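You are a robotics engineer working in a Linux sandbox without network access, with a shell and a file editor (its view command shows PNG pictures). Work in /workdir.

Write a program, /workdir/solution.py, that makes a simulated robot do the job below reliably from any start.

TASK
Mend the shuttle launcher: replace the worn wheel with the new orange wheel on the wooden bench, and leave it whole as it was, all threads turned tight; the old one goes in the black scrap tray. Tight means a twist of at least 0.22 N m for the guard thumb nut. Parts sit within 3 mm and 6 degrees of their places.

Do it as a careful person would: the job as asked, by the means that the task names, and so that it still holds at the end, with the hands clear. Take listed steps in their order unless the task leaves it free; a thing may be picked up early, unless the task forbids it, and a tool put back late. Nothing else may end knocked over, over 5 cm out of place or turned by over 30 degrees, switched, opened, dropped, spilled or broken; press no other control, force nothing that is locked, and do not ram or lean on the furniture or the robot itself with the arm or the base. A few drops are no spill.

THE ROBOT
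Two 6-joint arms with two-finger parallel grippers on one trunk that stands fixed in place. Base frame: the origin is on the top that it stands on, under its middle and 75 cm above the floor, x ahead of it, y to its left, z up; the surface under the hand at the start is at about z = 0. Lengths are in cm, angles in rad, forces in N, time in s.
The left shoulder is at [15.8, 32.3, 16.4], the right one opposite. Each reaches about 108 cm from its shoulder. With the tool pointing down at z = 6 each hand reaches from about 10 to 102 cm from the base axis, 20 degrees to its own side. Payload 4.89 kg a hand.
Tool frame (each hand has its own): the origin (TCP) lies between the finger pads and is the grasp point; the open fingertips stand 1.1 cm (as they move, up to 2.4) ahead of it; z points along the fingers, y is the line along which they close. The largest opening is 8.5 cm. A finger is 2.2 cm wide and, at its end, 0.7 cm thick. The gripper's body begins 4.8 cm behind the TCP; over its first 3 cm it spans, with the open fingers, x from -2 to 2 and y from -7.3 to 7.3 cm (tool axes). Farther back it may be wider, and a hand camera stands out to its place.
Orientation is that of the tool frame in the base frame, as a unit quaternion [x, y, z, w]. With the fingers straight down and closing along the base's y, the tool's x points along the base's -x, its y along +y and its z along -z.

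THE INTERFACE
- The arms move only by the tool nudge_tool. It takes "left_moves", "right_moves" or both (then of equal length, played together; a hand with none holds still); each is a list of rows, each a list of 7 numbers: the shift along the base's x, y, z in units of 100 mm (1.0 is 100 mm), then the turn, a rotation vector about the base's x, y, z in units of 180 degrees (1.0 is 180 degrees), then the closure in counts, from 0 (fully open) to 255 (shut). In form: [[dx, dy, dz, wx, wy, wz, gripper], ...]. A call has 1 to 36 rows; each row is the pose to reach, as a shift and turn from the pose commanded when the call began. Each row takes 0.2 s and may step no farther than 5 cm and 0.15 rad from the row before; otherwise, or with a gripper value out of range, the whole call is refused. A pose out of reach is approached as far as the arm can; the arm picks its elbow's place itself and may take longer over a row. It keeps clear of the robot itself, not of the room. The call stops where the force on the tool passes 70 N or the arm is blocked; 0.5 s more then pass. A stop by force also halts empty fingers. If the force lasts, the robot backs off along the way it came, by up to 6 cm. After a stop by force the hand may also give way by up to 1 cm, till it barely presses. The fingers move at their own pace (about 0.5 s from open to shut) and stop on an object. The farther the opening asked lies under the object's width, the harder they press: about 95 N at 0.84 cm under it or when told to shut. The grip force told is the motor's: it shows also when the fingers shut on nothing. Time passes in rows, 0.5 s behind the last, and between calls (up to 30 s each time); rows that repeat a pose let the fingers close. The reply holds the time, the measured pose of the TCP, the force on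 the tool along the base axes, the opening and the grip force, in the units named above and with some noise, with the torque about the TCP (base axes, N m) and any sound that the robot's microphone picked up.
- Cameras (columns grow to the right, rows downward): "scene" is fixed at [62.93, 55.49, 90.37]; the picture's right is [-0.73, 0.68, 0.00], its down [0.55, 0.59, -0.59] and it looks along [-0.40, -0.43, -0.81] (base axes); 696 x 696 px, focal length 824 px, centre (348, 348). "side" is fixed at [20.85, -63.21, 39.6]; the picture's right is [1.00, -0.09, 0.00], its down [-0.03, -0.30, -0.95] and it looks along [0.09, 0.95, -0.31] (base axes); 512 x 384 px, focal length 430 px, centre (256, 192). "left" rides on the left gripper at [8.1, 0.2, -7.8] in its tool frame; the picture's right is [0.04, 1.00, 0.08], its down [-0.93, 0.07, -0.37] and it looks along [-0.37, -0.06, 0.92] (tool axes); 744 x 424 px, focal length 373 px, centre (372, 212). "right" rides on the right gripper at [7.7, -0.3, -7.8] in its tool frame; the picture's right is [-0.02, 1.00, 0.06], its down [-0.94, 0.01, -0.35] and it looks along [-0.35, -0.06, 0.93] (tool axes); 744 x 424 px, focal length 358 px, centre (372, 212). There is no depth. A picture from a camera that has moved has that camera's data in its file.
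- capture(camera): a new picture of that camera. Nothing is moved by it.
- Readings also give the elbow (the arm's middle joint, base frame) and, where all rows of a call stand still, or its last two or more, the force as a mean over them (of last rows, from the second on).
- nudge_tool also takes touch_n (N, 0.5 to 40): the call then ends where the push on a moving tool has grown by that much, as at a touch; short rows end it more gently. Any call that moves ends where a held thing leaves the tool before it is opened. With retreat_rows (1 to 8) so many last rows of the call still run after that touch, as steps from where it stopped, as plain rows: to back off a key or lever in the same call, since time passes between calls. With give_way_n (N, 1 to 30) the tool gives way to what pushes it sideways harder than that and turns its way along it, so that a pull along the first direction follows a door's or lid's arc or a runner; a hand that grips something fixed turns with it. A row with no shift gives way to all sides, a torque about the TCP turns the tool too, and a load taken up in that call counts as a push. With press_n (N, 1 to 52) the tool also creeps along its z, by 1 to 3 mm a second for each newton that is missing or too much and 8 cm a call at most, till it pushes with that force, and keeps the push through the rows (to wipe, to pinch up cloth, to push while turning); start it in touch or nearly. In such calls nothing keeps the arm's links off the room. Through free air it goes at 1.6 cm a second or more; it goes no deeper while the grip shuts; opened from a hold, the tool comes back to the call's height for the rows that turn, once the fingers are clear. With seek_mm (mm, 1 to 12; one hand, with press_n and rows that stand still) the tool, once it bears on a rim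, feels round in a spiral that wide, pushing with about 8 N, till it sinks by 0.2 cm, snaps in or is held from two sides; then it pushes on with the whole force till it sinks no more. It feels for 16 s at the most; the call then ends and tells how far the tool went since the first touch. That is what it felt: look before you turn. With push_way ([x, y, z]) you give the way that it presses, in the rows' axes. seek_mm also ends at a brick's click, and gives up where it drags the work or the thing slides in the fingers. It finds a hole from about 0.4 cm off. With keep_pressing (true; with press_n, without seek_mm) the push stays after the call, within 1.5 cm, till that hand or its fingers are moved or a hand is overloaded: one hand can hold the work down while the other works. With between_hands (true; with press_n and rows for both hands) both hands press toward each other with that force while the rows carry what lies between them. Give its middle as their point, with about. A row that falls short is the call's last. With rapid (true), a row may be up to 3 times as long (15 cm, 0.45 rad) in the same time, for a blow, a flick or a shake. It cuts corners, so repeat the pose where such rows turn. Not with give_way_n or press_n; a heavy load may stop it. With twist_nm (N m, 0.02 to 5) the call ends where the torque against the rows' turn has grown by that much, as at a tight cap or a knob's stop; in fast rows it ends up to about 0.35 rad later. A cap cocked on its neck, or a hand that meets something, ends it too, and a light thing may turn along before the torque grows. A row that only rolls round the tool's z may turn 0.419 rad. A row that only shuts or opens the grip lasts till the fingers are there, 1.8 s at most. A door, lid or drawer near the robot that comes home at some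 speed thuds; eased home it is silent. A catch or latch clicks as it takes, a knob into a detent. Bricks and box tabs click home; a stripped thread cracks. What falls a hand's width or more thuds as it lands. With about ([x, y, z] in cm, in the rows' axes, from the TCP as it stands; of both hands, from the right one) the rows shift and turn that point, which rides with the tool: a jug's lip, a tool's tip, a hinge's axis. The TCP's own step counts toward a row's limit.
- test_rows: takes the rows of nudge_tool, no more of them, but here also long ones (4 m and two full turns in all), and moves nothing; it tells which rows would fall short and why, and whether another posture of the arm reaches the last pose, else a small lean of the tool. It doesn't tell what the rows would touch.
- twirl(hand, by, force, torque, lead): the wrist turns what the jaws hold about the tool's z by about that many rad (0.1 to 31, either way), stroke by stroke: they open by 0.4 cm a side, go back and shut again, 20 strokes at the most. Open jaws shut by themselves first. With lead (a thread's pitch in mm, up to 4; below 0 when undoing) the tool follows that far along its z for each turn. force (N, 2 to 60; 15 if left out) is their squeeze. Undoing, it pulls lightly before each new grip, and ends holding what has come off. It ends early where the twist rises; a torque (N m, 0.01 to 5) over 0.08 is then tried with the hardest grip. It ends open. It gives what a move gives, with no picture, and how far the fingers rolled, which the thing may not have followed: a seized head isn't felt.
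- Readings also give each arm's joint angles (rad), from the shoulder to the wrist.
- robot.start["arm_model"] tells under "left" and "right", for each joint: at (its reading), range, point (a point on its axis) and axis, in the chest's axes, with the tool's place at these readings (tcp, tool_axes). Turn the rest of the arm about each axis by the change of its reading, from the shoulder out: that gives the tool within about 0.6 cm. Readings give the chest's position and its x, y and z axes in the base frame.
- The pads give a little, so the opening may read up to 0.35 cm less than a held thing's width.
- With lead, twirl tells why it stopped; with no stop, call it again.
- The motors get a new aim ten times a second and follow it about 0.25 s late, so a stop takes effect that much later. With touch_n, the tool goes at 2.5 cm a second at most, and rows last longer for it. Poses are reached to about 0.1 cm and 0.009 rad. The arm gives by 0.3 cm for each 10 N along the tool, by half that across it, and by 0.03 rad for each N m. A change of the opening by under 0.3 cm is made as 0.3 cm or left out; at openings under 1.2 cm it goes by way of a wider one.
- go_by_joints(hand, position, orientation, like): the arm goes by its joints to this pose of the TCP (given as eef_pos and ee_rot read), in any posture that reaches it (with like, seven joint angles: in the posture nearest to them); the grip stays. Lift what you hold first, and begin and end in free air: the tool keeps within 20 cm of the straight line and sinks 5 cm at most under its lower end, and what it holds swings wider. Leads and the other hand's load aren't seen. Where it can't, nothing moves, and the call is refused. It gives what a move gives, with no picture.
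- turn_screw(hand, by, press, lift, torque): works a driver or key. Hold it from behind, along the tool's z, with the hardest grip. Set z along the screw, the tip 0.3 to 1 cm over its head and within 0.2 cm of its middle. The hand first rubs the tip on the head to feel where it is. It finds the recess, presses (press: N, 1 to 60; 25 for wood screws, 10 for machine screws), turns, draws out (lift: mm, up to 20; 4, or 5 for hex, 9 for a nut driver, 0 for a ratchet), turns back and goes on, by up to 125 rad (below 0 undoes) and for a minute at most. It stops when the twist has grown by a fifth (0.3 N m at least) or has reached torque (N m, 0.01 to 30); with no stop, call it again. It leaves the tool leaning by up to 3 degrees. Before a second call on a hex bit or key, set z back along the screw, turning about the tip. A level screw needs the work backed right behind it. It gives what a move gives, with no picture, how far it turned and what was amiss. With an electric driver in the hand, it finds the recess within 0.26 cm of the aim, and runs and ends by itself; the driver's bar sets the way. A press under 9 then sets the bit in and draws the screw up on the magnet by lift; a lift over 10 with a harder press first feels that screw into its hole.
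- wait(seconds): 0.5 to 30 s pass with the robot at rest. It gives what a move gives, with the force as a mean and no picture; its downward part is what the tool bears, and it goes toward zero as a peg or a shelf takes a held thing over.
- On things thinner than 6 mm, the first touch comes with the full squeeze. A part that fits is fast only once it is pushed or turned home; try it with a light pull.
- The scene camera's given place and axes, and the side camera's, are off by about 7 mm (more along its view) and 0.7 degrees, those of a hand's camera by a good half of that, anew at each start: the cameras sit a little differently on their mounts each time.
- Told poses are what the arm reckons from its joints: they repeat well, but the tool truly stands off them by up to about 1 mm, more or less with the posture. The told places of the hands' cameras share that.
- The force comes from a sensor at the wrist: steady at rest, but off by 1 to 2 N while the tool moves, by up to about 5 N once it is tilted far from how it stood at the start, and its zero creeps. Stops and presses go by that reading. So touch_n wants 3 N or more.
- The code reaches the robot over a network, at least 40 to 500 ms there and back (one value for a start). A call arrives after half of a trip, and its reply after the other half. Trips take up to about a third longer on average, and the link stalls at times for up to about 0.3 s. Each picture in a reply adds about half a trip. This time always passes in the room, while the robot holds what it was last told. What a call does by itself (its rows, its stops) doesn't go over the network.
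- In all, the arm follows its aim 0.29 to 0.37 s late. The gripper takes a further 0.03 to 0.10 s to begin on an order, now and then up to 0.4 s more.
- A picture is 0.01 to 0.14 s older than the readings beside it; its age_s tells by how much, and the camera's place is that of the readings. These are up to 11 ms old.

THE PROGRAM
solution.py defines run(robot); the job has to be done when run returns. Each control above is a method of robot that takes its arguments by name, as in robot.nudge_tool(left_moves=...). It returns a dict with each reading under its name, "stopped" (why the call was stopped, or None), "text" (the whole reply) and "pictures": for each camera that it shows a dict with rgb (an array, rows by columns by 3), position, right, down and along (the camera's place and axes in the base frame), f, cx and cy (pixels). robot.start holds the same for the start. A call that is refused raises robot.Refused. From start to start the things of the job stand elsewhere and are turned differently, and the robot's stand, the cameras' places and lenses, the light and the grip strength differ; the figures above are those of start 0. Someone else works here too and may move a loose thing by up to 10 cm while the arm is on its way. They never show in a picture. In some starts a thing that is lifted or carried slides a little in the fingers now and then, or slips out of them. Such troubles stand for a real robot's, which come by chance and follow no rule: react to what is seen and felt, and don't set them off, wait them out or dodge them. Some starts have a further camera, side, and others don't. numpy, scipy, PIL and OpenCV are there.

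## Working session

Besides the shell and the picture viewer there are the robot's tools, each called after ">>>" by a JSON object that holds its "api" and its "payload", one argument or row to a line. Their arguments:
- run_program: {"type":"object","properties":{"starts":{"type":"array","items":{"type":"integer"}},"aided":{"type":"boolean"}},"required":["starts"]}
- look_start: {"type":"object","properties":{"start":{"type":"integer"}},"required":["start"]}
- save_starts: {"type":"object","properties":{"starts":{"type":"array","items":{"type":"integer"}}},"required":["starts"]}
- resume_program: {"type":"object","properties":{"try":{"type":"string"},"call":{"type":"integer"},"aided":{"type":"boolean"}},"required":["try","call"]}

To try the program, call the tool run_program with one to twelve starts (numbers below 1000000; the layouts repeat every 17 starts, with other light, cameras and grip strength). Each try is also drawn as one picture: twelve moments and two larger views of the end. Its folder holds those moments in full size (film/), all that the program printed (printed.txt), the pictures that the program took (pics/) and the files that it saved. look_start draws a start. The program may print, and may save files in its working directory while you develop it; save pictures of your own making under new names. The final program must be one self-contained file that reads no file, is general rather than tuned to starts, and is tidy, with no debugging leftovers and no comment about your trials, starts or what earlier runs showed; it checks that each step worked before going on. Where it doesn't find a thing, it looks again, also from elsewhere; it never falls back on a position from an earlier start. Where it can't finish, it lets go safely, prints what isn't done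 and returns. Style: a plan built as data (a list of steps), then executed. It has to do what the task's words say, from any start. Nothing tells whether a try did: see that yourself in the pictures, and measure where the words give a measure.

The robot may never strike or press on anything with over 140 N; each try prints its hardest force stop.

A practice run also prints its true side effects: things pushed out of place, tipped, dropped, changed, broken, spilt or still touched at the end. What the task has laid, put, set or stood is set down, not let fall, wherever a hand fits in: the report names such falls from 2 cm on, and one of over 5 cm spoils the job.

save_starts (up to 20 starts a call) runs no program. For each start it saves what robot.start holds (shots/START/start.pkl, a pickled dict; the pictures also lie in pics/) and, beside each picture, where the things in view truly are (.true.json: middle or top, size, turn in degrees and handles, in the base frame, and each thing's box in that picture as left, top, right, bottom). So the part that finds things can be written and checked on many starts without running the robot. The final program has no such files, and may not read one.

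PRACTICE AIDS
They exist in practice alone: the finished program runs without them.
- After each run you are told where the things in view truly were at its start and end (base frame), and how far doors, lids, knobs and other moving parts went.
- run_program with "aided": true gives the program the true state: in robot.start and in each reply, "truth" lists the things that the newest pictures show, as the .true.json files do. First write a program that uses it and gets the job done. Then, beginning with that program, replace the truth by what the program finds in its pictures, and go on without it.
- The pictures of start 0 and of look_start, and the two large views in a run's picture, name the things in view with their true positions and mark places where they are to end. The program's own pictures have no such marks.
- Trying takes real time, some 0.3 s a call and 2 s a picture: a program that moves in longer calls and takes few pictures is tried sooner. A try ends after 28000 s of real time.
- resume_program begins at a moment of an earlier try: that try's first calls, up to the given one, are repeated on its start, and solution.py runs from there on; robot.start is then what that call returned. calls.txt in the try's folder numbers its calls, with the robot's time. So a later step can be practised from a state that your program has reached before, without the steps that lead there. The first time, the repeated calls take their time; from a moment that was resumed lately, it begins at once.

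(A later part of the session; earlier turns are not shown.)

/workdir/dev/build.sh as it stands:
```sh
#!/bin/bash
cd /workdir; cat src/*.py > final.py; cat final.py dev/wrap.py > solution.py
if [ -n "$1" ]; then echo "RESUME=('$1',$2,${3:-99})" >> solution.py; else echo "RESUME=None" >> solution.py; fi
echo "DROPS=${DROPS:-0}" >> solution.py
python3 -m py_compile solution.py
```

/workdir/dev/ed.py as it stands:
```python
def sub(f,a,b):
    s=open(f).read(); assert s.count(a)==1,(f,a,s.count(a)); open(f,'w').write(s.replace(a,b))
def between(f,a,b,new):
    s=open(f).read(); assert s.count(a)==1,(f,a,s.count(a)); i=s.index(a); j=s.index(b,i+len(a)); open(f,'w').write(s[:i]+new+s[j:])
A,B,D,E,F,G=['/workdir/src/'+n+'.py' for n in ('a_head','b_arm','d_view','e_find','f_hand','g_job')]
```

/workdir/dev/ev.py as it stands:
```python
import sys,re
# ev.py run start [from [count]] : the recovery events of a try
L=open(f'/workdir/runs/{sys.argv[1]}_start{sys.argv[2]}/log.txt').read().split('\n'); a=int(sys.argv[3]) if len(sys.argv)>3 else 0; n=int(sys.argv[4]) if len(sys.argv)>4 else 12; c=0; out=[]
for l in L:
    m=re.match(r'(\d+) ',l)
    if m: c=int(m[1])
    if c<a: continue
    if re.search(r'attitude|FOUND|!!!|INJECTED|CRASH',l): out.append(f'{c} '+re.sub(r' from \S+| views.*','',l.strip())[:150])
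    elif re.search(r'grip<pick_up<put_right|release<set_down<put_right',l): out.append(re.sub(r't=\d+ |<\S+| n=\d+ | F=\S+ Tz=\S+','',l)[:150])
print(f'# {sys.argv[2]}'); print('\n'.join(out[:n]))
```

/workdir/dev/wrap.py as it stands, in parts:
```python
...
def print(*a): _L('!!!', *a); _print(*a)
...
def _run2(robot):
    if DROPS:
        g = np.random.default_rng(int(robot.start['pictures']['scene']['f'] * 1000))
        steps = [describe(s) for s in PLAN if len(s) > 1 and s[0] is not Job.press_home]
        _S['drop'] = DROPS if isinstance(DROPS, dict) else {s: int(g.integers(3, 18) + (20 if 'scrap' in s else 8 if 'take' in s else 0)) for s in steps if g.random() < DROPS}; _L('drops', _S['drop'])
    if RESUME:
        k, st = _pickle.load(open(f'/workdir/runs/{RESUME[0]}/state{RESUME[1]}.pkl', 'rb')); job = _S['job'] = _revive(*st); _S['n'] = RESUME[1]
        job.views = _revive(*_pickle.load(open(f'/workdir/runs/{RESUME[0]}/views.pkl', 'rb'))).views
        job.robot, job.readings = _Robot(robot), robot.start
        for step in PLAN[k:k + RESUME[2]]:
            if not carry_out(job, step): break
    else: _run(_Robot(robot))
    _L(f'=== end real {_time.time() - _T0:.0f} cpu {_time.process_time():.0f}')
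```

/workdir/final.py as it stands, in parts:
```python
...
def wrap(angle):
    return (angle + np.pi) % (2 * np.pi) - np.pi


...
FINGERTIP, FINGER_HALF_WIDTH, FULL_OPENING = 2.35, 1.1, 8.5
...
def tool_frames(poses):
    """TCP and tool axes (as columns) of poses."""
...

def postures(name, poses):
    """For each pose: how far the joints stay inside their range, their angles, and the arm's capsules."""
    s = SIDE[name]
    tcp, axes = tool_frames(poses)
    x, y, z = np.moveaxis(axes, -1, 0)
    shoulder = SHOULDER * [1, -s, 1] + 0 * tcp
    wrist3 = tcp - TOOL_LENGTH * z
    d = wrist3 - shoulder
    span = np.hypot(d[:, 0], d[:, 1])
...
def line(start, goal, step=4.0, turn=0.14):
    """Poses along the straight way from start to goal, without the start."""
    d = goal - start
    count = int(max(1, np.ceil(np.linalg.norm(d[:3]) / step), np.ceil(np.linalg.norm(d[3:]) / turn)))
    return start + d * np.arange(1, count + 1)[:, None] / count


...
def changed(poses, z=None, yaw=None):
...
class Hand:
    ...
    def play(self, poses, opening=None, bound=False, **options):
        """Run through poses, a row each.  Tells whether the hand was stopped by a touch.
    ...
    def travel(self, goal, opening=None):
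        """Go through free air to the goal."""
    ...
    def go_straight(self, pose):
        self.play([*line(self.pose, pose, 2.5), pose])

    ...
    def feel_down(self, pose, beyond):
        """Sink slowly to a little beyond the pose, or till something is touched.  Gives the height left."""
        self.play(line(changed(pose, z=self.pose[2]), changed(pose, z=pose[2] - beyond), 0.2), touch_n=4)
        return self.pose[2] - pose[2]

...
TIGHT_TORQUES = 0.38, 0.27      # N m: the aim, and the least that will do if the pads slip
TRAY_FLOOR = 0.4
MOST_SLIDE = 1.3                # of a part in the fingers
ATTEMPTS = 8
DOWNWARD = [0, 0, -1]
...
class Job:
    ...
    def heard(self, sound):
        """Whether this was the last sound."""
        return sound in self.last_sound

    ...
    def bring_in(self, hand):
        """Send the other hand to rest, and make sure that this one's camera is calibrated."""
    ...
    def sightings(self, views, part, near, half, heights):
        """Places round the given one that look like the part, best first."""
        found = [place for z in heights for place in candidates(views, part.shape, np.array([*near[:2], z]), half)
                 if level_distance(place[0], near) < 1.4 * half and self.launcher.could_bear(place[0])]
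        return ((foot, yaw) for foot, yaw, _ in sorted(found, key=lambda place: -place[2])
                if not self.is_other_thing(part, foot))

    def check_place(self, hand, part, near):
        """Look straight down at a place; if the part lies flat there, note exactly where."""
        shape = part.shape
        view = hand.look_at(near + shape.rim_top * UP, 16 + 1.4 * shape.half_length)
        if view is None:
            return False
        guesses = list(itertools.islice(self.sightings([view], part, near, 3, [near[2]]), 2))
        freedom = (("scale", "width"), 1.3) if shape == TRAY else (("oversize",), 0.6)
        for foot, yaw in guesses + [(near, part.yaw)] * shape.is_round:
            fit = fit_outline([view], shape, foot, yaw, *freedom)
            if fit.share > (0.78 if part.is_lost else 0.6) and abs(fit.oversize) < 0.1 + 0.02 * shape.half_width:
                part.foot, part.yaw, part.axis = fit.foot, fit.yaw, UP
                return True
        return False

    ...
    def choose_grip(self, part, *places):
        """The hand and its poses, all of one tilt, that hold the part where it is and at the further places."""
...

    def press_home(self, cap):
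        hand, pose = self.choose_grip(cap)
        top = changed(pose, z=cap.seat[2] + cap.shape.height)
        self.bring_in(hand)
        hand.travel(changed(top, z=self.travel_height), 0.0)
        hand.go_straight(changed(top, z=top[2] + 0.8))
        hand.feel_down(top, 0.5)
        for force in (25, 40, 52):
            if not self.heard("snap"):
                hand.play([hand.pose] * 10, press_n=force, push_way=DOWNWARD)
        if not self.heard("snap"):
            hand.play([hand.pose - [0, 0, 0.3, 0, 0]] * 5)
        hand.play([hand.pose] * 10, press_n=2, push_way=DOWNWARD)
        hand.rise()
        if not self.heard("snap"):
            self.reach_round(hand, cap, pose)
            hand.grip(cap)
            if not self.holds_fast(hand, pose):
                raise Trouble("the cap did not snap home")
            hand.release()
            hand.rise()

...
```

```bash
cd /workdir && for s in 40 99; do awk '/=== fit cap/,/=== fit guard/' runs/026_start$s/log.txt | tail -11 | cut -c1-230 | sed 's/_nu2<//'; done; python3 dev/ev.py 026 35; grep "start_thread" runs/026_start35/log.txt | grep "right nut" | tail -1 | cut -c1-200; grep -h "press_home n=5 " runs/026_start39/log.txt | grep -v "rise\|go_str"| cut -c1-110; grep -h "NOT SEEN" runs/026*/log.txt
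```

```text
227 t=524 R slip_over_pin<fit n=2 press_n=8 seek_mm=5 p=23.07,3.11,8.10 a=70.0,-0.1 F=0.8,-3.5,7.3 Tz=-0.01 w=2.47/58 [cap off 0.03,0.09,-0.17 yaw -132.0 tilt 0] the right tool went since the first touch: [0.03, -0.15, -0.84]
228 t=525 R feel_down<slip_over_pin n=3 touch_n=4 p=23.07,3.11,8.10 a=70.0,-0.1 F=-0.4,-1.0,1.0 Tz=-0.01 w=2.47/58 [cap off 0.03,0.09,-0.17 yaw -132.0 tilt 0] stopped in row 3: TOUCH
229 t=526 R release<fit n=1  p=23.07,3.10,8.10 a=70.0,-0.1 F=-0.7,-0.9,0.2 Tz=-0.01 w=3.84/0  
230 t=528 R rise<fit n=5  p=23.06,3.09,17.11 a=70.0,-0.5 F=-0.7,-0.8,0.4 Tz=-0.02 w=3.84/0  
=== press home cap after call 230 real 451 cpu 22
231 t=530 R travel<press_home n=2  p=23.04,3.31,17.13 a=70.0,-0.1 F=-0.4,-0.8,0.6 Tz=-0.03 w=0.0/42  
232 t=531 R go_straight<press_home n=4  p=23.08,3.26,10.31 a=70.0,-0.1 F=0.1,0.2,-0.4 Tz=0.0 w=0.0/42  
233 t=533 R feel_down<press_home n=7 touch_n=4 p=23.09,3.29,9.37 a=70.0,-0.1 F=-0.2,0.2,0.9 Tz=0.0 w=0.0/42  stopped in row 7: TOUCH
234 t=536 R press_home n=10 press_n=2 p=23.10,3.29,9.37 a=70.0,-0.1 F=-0.6,-0.3,1.9 Tz=0.01 w=0.0/41  
235 t=538 R rise<press_home n=4  p=23.09,3.24,17.05 a=70.0,-0.2 F=-0.8,0.0,0.1 Tz=-0.03 w=0.0/42  
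=== fit guard after call 235 real 458 cpu 22
330 t=681 R slip_over_pin<fit n=2 press_n=8 seek_mm=5 p=22.82,35.88,6.98 a=-69.9,-0.0 F=-0.1,-2.5,6.7 Tz=0.01 w=2.21/63 [cap off -0.02,0.12,-0.09 yaw 176.0 tilt 0] the right tool went since the first touch: [-0.01, -0.06, -0.
331 t=682 R feel_down<slip_over_pin n=3 touch_n=4 p=22.82,35.88,6.98 a=-69.9,-0.0 F=0.4,-0.7,1.1 Tz=0.01 w=2.21/64 [cap off -0.02,0.12,-0.09 yaw 176.0 tilt 0] stopped in row 3: TOUCH
332 t=683 R release<fit n=1  p=22.82,35.88,6.97 a=-69.9,-0.0 F=0.0,-0.9,0.7 Tz=0.01 w=3.56/0  
333 t=685 R rise<fit n=5  p=22.84,35.80,15.06 a=-69.9,-0.0 F=-0.4,-1.0,-0.1 Tz=0.0 w=3.56/0  
=== press home cap after call 333 real 586 cpu 16
334 t=686 R travel<press_home n=2  p=22.76,35.87,15.01 a=-69.9,-0.0 F=-0.1,-1.0,-0.2 Tz=-0.01 w=0.0/51  
335 t=688 R go_straight<press_home n=4  p=22.76,35.95,8.95 a=-69.9,-0.0 F=-0.2,-0.9,0.5 Tz=0.0 w=0.0/52  
336 t=690 R feel_down<press_home n=7 touch_n=4 p=22.80,35.96,8.19 a=-69.9,-0.0 F=-0.6,-1.3,1.3 Tz=0.01 w=0.0/52  stopped in row 6: TOUCH
337 t=692 R press_home n=10 press_n=2 p=22.80,35.96,8.18 a=-69.9,-0.0 F=-0.5,-1.4,2.2 Tz=-0.01 w=0.0/54  
338 t=694 R rise<press_home n=4  p=22.81,35.95,14.99 a=-69.9,0.0 F=0.0,-0.6,0.1 Tz=-0.01 w=0.0/52  
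=== fit guard after call 338 real 592 cpu 17
# 35
293 !!! screw on right nut: the right nut slipped out of the fingers
301 attitude black middle 29.71,30.76,8.53 axis 0.74,-0.12,0.67 match 0.23
301 attitude black middle 29.69,30.78,8.55 axis 0.76,-0.08,0.64 match 0.24
313 attitude black middle 42.88,19.80,-0.28 axis 0.58,-0.52,0.63 match 0.80
313 FOUND right nut 42.92,19.89,0.92 lean 180 [right nut off 0.08,0.01,-0.07 yaw -167.0 tilt 180]
333 attitude black middle 29.85,21.48,0.78 axis -0.28,0.95,-0.13 match 0.74
333 FOUND right nut 30.14,20.49,0.91 lean 97 [right nut off 0.07,0.30,0.08 yaw 17.0 tilt 90]
353 attitude black middle 31.12,19.25,0.16 axis -0.67,0.10,0.74 match 0.87
355 FOUND right nut 31.18,19.25,-0.65 lean 0 [right nut off 0.12,0.05,0.01 yaw -23.0 tilt 0]
463 !!! The launcher is mended.
368 t=872 R _nu2<holds_fast<start_thread n=1  p=25.95,30.08,10.85 a=58.3,-0.3 F=-1.0,-1.9,4.5 Tz=-0.03 w=2.92/32 [right nut off 0.05,0.02,0.06 yaw -84.0 tilt 0] 
304 t=701 R _nu2<press_home n=5  p=24.23,43.66,8.84 a=-59.5,10.1 F=-6.1,-11.5,56.3 Tz=0.01 w=0.0/74  
320 t=732 R _nu2<press_home n=5  p=24.20,43.61,8.84 a=-60.0,10.1 F=-5.4,-11.6,56.5 Tz=0.03 w=0.0/75  
336 t=764 R _nu2<press_home n=5  p=24.20,43.66,8.86 a=-59.7,9.8 F=-5.5,-11.4,56.0 Tz=0.0 w=0.0/75  
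352 t=795 R _nu2<press_home n=5  p=24.19,43.68,8.86 a=-60.0,9.9 F=-4.5,-13.4,56.2 Tz=0.02 w=0.0/75  
368 t=827 R _nu2<press_home n=5  p=24.23,43.67,8.85 a=-59.8,9.6 F=-5.5,-11.2,56.4 Tz=0.01 w=0.0/75  
384 t=858 R _nu2<press_home n=5  p=24.19,43.69,8.85 a=-60.3,9.8 F=-5.8,-11.7,56.1 Tz=0.02 w=0.0/75  
400 t=890 R _nu2<press_home n=5  p=24.21,43.61,8.84 a=-59.7,10.1 F=-5.9,-11.6,56.3 Tz=0.02 w=0.0/74  
416 t=922 R _nu2<press_home n=5  p=24.23,43.65,8.86 a=-59.8,9.8 F=-5.8,-11.9,57.7 Tz=0.02 w=0.0/75  
   NOT SEEN right nut 27.66,25.38,-0.65 shift 0.00,0.00 [right nut off 15.34,-5.48,0.01 yaw -167.0 tilt 180]
   NOT SEEN tray 31.44,65.33,-0.01 shift 0.00,0.00 [tray off -0.04,6.37,-0.04 yaw -84.0 tilt 0]
   NOT SEEN tray 31.44,65.33,-0.01 shift 0.00,0.00 [tray off -0.04,6.37,-0.04 yaw -84.0 tilt 0]
```

```bash
cd /workdir && for s in 40 99; do grep -B2 "seek_mm.*cap off" runs/026_start$s/log.txt | sed 's/_nu2<//'; done; echo; for d in runs/02[36]*; do awk '/=== fit cap/,/=== fit guard/' $d/log.txt | grep "feel_down<slip\|feel_down<press\|snap" | grep -v '!!!' | head -4 | sed 's/.*p=[^,]*,[^,]*,\([^ ]*\) a=[^,]*,\([^ ]*\) F=\([^ ]*\).* w=[^ ]* \(\[[^]]*\]\)\?.*/z\1 a\2 F\3 \4/; s/ yaw [^ ]*//; s/cap off //' | tr '\n' '|'; echo " ${d:5}"; done | grep z
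```

```text
225 t=516 R go_straight<slip_over_pin n=4  p=23.03,3.28,10.31 a=70.0,0.1 F=-0.3,0.0,0.6 Tz=0.0 w=2.47/57 [cap off 0.07,0.12,-0.28 yaw -132.0 tilt 0] 
226 t=518 R feel_down<slip_over_pin n=14 touch_n=4 p=23.05,3.27,8.97 a=70.0,0.1 F=0.3,0.1,1.0 Tz=-0.01 w=2.47/57 [cap off 0.05,0.13,-0.24 yaw -132.0 tilt 0] stopped in row 10: TOUCH
227 t=524 R slip_over_pin<fit n=2 press_n=8 seek_mm=5 p=23.07,3.11,8.10 a=70.0,-0.1 F=0.8,-3.5,7.3 Tz=-0.01 w=2.47/58 [cap off 0.03,0.09,-0.17 yaw -132.0 tilt 0] the right tool went since the first touch: [0.03, -0.15, -0.84] | heard: snap | stopped in row 2: it sank and bears again, or is held from two sides
328 t=676 R go_straight<slip_over_pin n=4  p=22.82,35.95,9.06 a=-69.9,-0.1 F=0.2,-0.8,0.2 Tz=0.0 w=2.21/64 [cap off -0.02,0.05,-0.07 yaw 176.0 tilt 0] 
329 t=679 R feel_down<slip_over_pin n=14 touch_n=4 p=22.81,35.96,7.66 a=-69.9,-0.1 F=-0.1,-1.4,0.8 Tz=0.0 w=2.21/64 [cap off -0.01,0.04,-0.07 yaw 176.0 tilt 0] stopped in row 10: TOUCH
330 t=681 R slip_over_pin<fit n=2 press_n=8 seek_mm=5 p=22.82,35.88,6.98 a=-69.9,-0.0 F=-0.1,-2.5,6.7 Tz=0.01 w=2.21/63 [cap off -0.02,0.12,-0.09 yaw 176.0 tilt 0] the right tool went since the first touch: [-0.01, -0.06, -0.68] | heard: snap | stopped in row 2: it sank and bears again, or is held from two sides

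z7.89 a-0.0 F1.1,-0.2,0.8 [-0.05,0.09,-0.32 tilt 0]|z8.97 a0.0 F0.1,0.5,1.7 |z8.84 a-0.1 F-1.8,-5.9,23.5 | 023_start19
z7.72 a10.2 F0.0,0.4,1.5 [-0.06,0.03,-0.06 tilt 0]|z8.98 a10.1 F-0.1,0.0,1.7 |z8.80 a10.2 F-2.2,-5.2,22.5 | 023_start22
z8.27 a0.1 F0.6,0.7,1.1 [0.03,-0.04,-0.13 tilt 0]|z9.62 a0.1 F0.1,0.7,1.5 |z9.48 a-0.1 F-1.4,-5.2,22.8 | 023_start25
z7.61 a0.0 F-1.0,-0.7,1.4 [0.03,0.01,-0.04 tilt 0]|z7.01 a0.0 F-0.1,-0.4,1.5 [0.05,0.01,-0.04 tilt 0]|z8.37 a-0.1 F-0.4,-0.3,1.2 |z8.24 a-0.0 F-2.4,-6.2,22.8 | 023_start27
z7.71 a9.8 F0.0,-0.1,1.7 [-0.15,-0.05,-0.27 tilt 0]|z8.95 a0.2 F-0.2,0.3,1.5 |z8.79 a0.0 F-4.0,-10.9,38.9 | 023_start28
z7.25 a-0.1 F-0.5,-0.1,1.2 [0.00,0.03,-0.06 tilt 0]|z8.46 a-0.1 F-0.3,-0.1,1.0 |z8.33 a-0.0 F-2.0,-6.7,22.9 | 023_start30
z7.08 a0.0 F0.3,-0.8,0.3 [0.02,0.01,-0.09 tilt 0]|z8.26 a0.2 F0.7,-0.7,1.0 |z8.12 a0.3 F-1.4,-7.5,22.9 | 023_start31
z8.32 a0.1 F0.1,-0.1,-1.3 [-0.05,-0.07,-0.07 tilt 0]|z7.71 a-0.3 F-1.4,0.8,-0.1 [-0.10,-0.02,-0.07 tilt 1]|z9.11 a-0.1 F-1.1,-0.2,0.1 |z8.98 a-0.1 F-5.2,-5.8,23.7 | 023_start33
z9.18 a0.1 F0.5,-0.5,0.3 [0.03,0.07,-0.24 tilt 0]|z8.50 a0.3 F0.2,-0.1,1.1 [-0.01,0.08,-0.27 tilt 0]|z9.63 a-0.0 F0.6,0.0,0.3 |z9.49 a0.1 F-4.7,-5.6,23.5 | 026_start34
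z7.35 a20.2 F-0.7,0.4,0.7 [0.08,-0.06,-0.00 tilt 0]|z8.81 a20.2 F0.2,0.8,1.7 |z8.64 a20.6 F-1.7,-3.9,22.3 | 026_start35
z8.67 a30.4 F-0.3,2.6,2.6 [0.01,-0.13,-0.15 tilt 1]|z10.11 a30.2 F-0.4,2.3,2.7 |z9.94 a31.4 F-3.6,-3.9,38.6 | 026_start38
z7.81 a9.9 F-0.3,0.4,0.8 [-0.02,-0.04,-0.14 tilt 0]|z9.06 a10.0 F-0.1,0.4,1.5 |z9.06 a10.0 F0.0,0.5,1.2 |z9.07 a10.0 F-0.1,0.6,1.2 | 026_start39
z8.97 a0.1 F0.3,0.1,1.0 [0.05,0.13,-0.24 tilt 0]|z8.10 a-0.1 F0.8,-3.5,7.3 [0.03,0.09,-0.17 tilt 0]|z8.10 a-0.1 F-0.4,-1.0,1.0 [0.03,0.09,-0.17 tilt 0]|z9.37 a-0.1 F-0.2,0.2,0.9 | 026_start40
z8.36 a9.9 F0.1,0.4,1.0 [0.05,-0.04,-0.11 tilt 0]|z7.73 a9.9 F-0.3,1.3,0.8 [0.00,-0.01,-0.08 tilt 0]|z9.12 a0.0 F-0.1,0.5,0.7 |z8.99 a0.0 F-5.9,-11.8,39.3 | 026_start43
z7.24 a-0.0 F-0.4,0.0,0.3 [0.09,-0.05,-0.27 tilt 0]|z8.37 a0.0 F-0.5,0.2,0.6 |z8.22 a0.1 F-6.0,-14.2,51.4 | 026_start44
z7.56 a0.2 F0.0,-1.0,0.0 [0.04,-0.00,-0.13 tilt 0]|z8.93 a0.0 F-0.1,-0.1,1.1 |z8.77 a0.1 F-2.7,-7.5,22.9 | 026_start45
z8.02 a0.1 F0.9,0.5,0.7 [-0.01,0.01,0.02 tilt 0]|z9.50 a0.2 F0.5,0.9,1.1 |z9.34 a0.1 F-3.0,-8.0,39.0 | 026_start46
z7.23 a-0.2 F-0.1,0.8,0.9 [0.06,-0.04,-0.04 tilt 0]|z8.52 a-0.2 F0.5,0.8,0.4 |z8.38 a-0.1 F-1.8,-5.2,22.9 | 026_start47
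z8.53 a0.1 F-1.1,-0.3,1.1 [0.09,0.04,-0.10 tilt 0]|z7.84 a-0.2 F-0.8,0.0,0.8 [0.03,-0.01,-0.00 tilt 0]|z9.28 a-0.2 F-1.4,0.9,0.8 |z9.15 a-0.2 F-4.6,-4.9,23.2 | 026_start49
z7.66 a-0.1 F-0.1,-1.4,0.8 [-0.01,0.04,-0.07 tilt 0]|z6.98 a-0.0 F-0.1,-2.5,6.7 [-0.02,0.12,-0.09 tilt 0]|z6.98 a-0.0 F0.4,-0.7,1.1 [-0.02,0.12,-0.09 tilt 0]|z8.19 a-0.0 F-0.6,-1.3,1.3 | 026_start99
```

```bash
cd /workdir && python3 - <<'E'
import sys; sys.path.insert(0,'dev')
from ed import *
between(G,"    def press_home(","        hand.play([hand.pose] * 10, press_n=2,",'''    def press_home(self, cap):
        """Push the cap down with the shut fingers till it snaps, easing off any side load that would jam it."""
        hand, pose = self.choose_grip(cap)
        top = changed(pose, z=cap.seat[2] + cap.shape.height)
        top[:3] -= tip_offset(top)
        self.bring_in(hand)
        hand.travel(changed(top, z=self.travel_height), 0.0)
        hand.go_straight(changed(top, z=top[2] + 0.8))
        hand.feel_down(top, 0.5)
        for force in CAP_PUSHES:
            if not self.heard("snap"):
                eased = hand.pose + [*(SIDE_GIVE * hand.force[:2]), 0, 0, 0]
                hand.play([eased] * 10, press_n=force, push_way=DOWNWARD)
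''')
sub(G,"TRAY_FLOOR = 0.4\n","CAP_PUSHES = 15, 15, 28, 28, 40, 40, 52, 52, 52, 52\nSIDE_GIVE = 0.015               # of an arm, in cm for each N\nTRAY_FLOOR = 0.4\n")
sub(B,"def postures(",'''def tip_offset(pose):
    """From a pose's point to the middle of the lowest part of the shut fingertips."""
    tcp, axes = tool_frames(pose)
    return tcp + axes @ [-FINGER_HALF_WIDTH * np.sign(pose[4]), 0, FINGERTIP] - pose[:3]


def postures(''')
E
python3 -c "
exec(open('dev/vl.py').read())
for t in (0,10,30,-15): print(tip_offset(np.array([0,0,0,0,np.radians(t)])))"; dev/build.sh 026_start39 297 1
```

```text
[0. 0. 0.]
[0.85 0.   0.  ]
[ 0.28  0.   -0.  ]
[-0.71  0.    0.  ]
```

>>> {"api": "resume_program", "payload": {
  "try": "026_start39",
  "call": 297,
  "aided": true
}}

```text
start 39: the program ran to its end; ended at 709 s after 10 calls; force stops 0; side effects: none; picture: runs/027_start39/film.png
truly, at the start (base frame, cm): wheel guard middle [23.8, 38.2, 10.8], turned -93.0 degrees; orange wheel middle [9.2, 17.2, 1.6], turned 147.0 degrees; wheel flange middle [24.1, 43.7, 6.8], turned -93.0 degrees; orange wheel middle [23.5, 32.7, 4.7], turned -93.0 degrees; wheel flange middle [23.5, 32.7, 6.8], turned -93.0 degrees; spindle cap middle [24.1, 43.7, 8.1], turned -93.0 degrees; guard thumb nut middle [24.5, 51.3, 11.0], turned -93.0 degrees; spindle cap middle [23.5, 32.7, 8.1], turned -93.0 degrees; guard thumb nut middle [23.1, 25.1, 11.0], turned -93.0 degrees; worn wheel middle [24.1, 43.7, 4.7], turned -93.0 degrees; black scrap tray top [23.5, 65.1, 0.2], turned -75.0 degrees; leaflet middle [49.4, 32.6, 12.2], turned -82.0 degrees; hand wheel middle [37.5, -2.0, 1.4], turned 65.0 degrees; scrap tray middle [23.5, 65.1, 1.2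], turned -75.0 degrees; spool cap middle [29.6, 0.8, 0.6], turned 110.0 degrees; thread spool middle [24.1, 5.3, 2.4], turned 32.0 degrees
truly, at the end (base frame, cm): wheel guard middle [30.5, 12.0, 1.2], turned -23.0 degrees; orange wheel middle [24.1, 43.7, 4.7], turned 127.0 degrees; wheel flange middle [24.1, 43.7, 6.8], turned -94.0 degrees; orange wheel middle [23.5, 32.7, 4.7], turned -93.0 degrees; wheel flange middle [23.5, 32.7, 6.8], turned -93.0 degrees; spindle cap middle [24.1, 43.7, 8.1], turned -83.0 degrees; guard thumb nut middle [12.5, -1.5, 0.6], turned -137.0 degrees; spindle cap middle [23.5, 32.7, 8.1], turned -93.0 degrees; guard thumb nut middle [35.1, 19.5, 0.6], turned -99.0 degrees; worn wheel middle [23.6, 65.1, 2.0], turned -123.0 degrees; black scrap tray top [23.5, 65.1, 0.2], turned -75.0 degrees; scrap tray middle [23.5, 65.1, 1.2], turned -75.0 degrees; leaflet middle [49.4, 32.6, 12.2], turned -82.0 degrees; thread spool middle [24.1, 5.3, 2.4], turned 32.0 degrees
```

```bash
cd /workdir && cut -c1-200 $(ls -d runs/027*)/log.txt | sed 's/_nu2<//'
```

```text
=== press home cap after call 297 real 451 cpu 1
298 t=687 R travel<press_home n=2  p=23.67,44.39,16.11 a=-60.2,9.9 F=0.1,0.1,0.2 Tz=0.0 w=0.0/68  
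299 t=689 R go_straight<press_home n=4  p=23.70,44.40,9.80 a=-60.2,10.0 F=-0.2,0.6,0.2 Tz=0.03 w=0.0/68  
300 t=691 R feel_down<press_home n=7 touch_n=4 p=23.69,44.38,9.07 a=-59.7,10.0 F=-0.4,0.5,1.3 Tz=-0.01 w=0.0/75  stopped in row 7: TOUCH
301 t=694 R press_home n=10 press_n=15 p=23.68,44.40,9.04 a=-59.7,10.0 F=-1.9,-2.5,14.2 Tz=-0.03 w=0.0/74  
302 t=696 R press_home n=10 press_n=15 p=23.67,44.40,9.04 a=-59.7,10.0 F=-2.0,-2.7,14.9 Tz=-0.03 w=0.0/75  
303 t=699 R press_home n=10 press_n=28 p=23.67,44.41,9.01 a=-59.7,10.0 F=-2.9,-5.3,27.3 Tz=-0.04 w=0.0/75  
304 t=702 R press_home n=10 press_n=28 p=23.66,44.40,9.01 a=-59.7,10.1 F=-1.9,-3.9,27.9 Tz=-0.02 w=0.0/75  
305 t=705 R press_home n=10 press_n=40 p=23.67,44.40,8.91 a=-59.7,10.1 F=-2.7,-5.7,38.8 Tz=-0.05 w=0.0/75  heard: snap
306 t=708 R press_home n=10 press_n=2 p=23.69,44.37,8.95 a=-59.7,10.3 F=-0.4,0.4,5.3 Tz=-0.01 w=0.0/68  
307 t=709 R rise<press_home n=4  p=23.67,44.36,16.12 a=-59.7,10.3 F=-0.3,0.5,0.0 Tz=-0.02 w=0.0/67  
=== end real 465 cpu 1
```

```bash
cd /workdir && python3 - <<'E'
import sys; sys.path.insert(0,'dev')
from ed import *
sub(G,"SIDE_GIVE = 0.015               # of an arm, in cm for each N","SIDE_EASING = 0.028             # cm for each N of side load")
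sub(G,'''                eased = hand.pose + [*(SIDE_GIVE * hand.force[:2]), 0, 0, 0]
                hand.play([eased] * 10, press_n=force, push_way=DOWNWARD)
''','''                eased = hand.pose + [*(SIDE_EASING * hand.force[:2]), 0, 0, 0]
                hand.play([eased] * 10, press_n=force, push_way=DOWNWARD)
        if not self.heard("snap"):
            hand.play(line(hand.pose, hand.pose - [0, 0, 0.8, 0, 0], 0.08), touch_n=12)
''')
sub(G,"self.sightings([view], part, near, 3, [near[2]])","self.sightings([view], part, near, max(3, shape.half_width), near[2:])")
sub('dev/wrap.py',"g.integers(3, 18) + (20 if","g.integers(3, 24) + (20 if")
E
grep -B1 "SEEN tray" runs/026_start35/log.txt; DROPS=0.3 dev/build.sh; python3 dev/fake.py runs/025_start4 0 0
```

```text
   fit black 24.10,70.93,-0.65 yaw 0.09 share 0.89 over 0.00
   SEEN tray 24.10,70.93,-0.65 shift -0.56,1.11 [tray off 0.10,-0.93,0.00 yaw -90.0 tilt 0]
--
   fit black 24.14,69.99,-0.65 yaw 0.08 share 0.98 over -0.00
   SEEN tray 24.14,69.99,-0.65 shift 0.03,-0.94 [tray off 0.06,0.01,0.00 yaw -90.0 tilt 0]
runs/025_start4 END True 476 13
```

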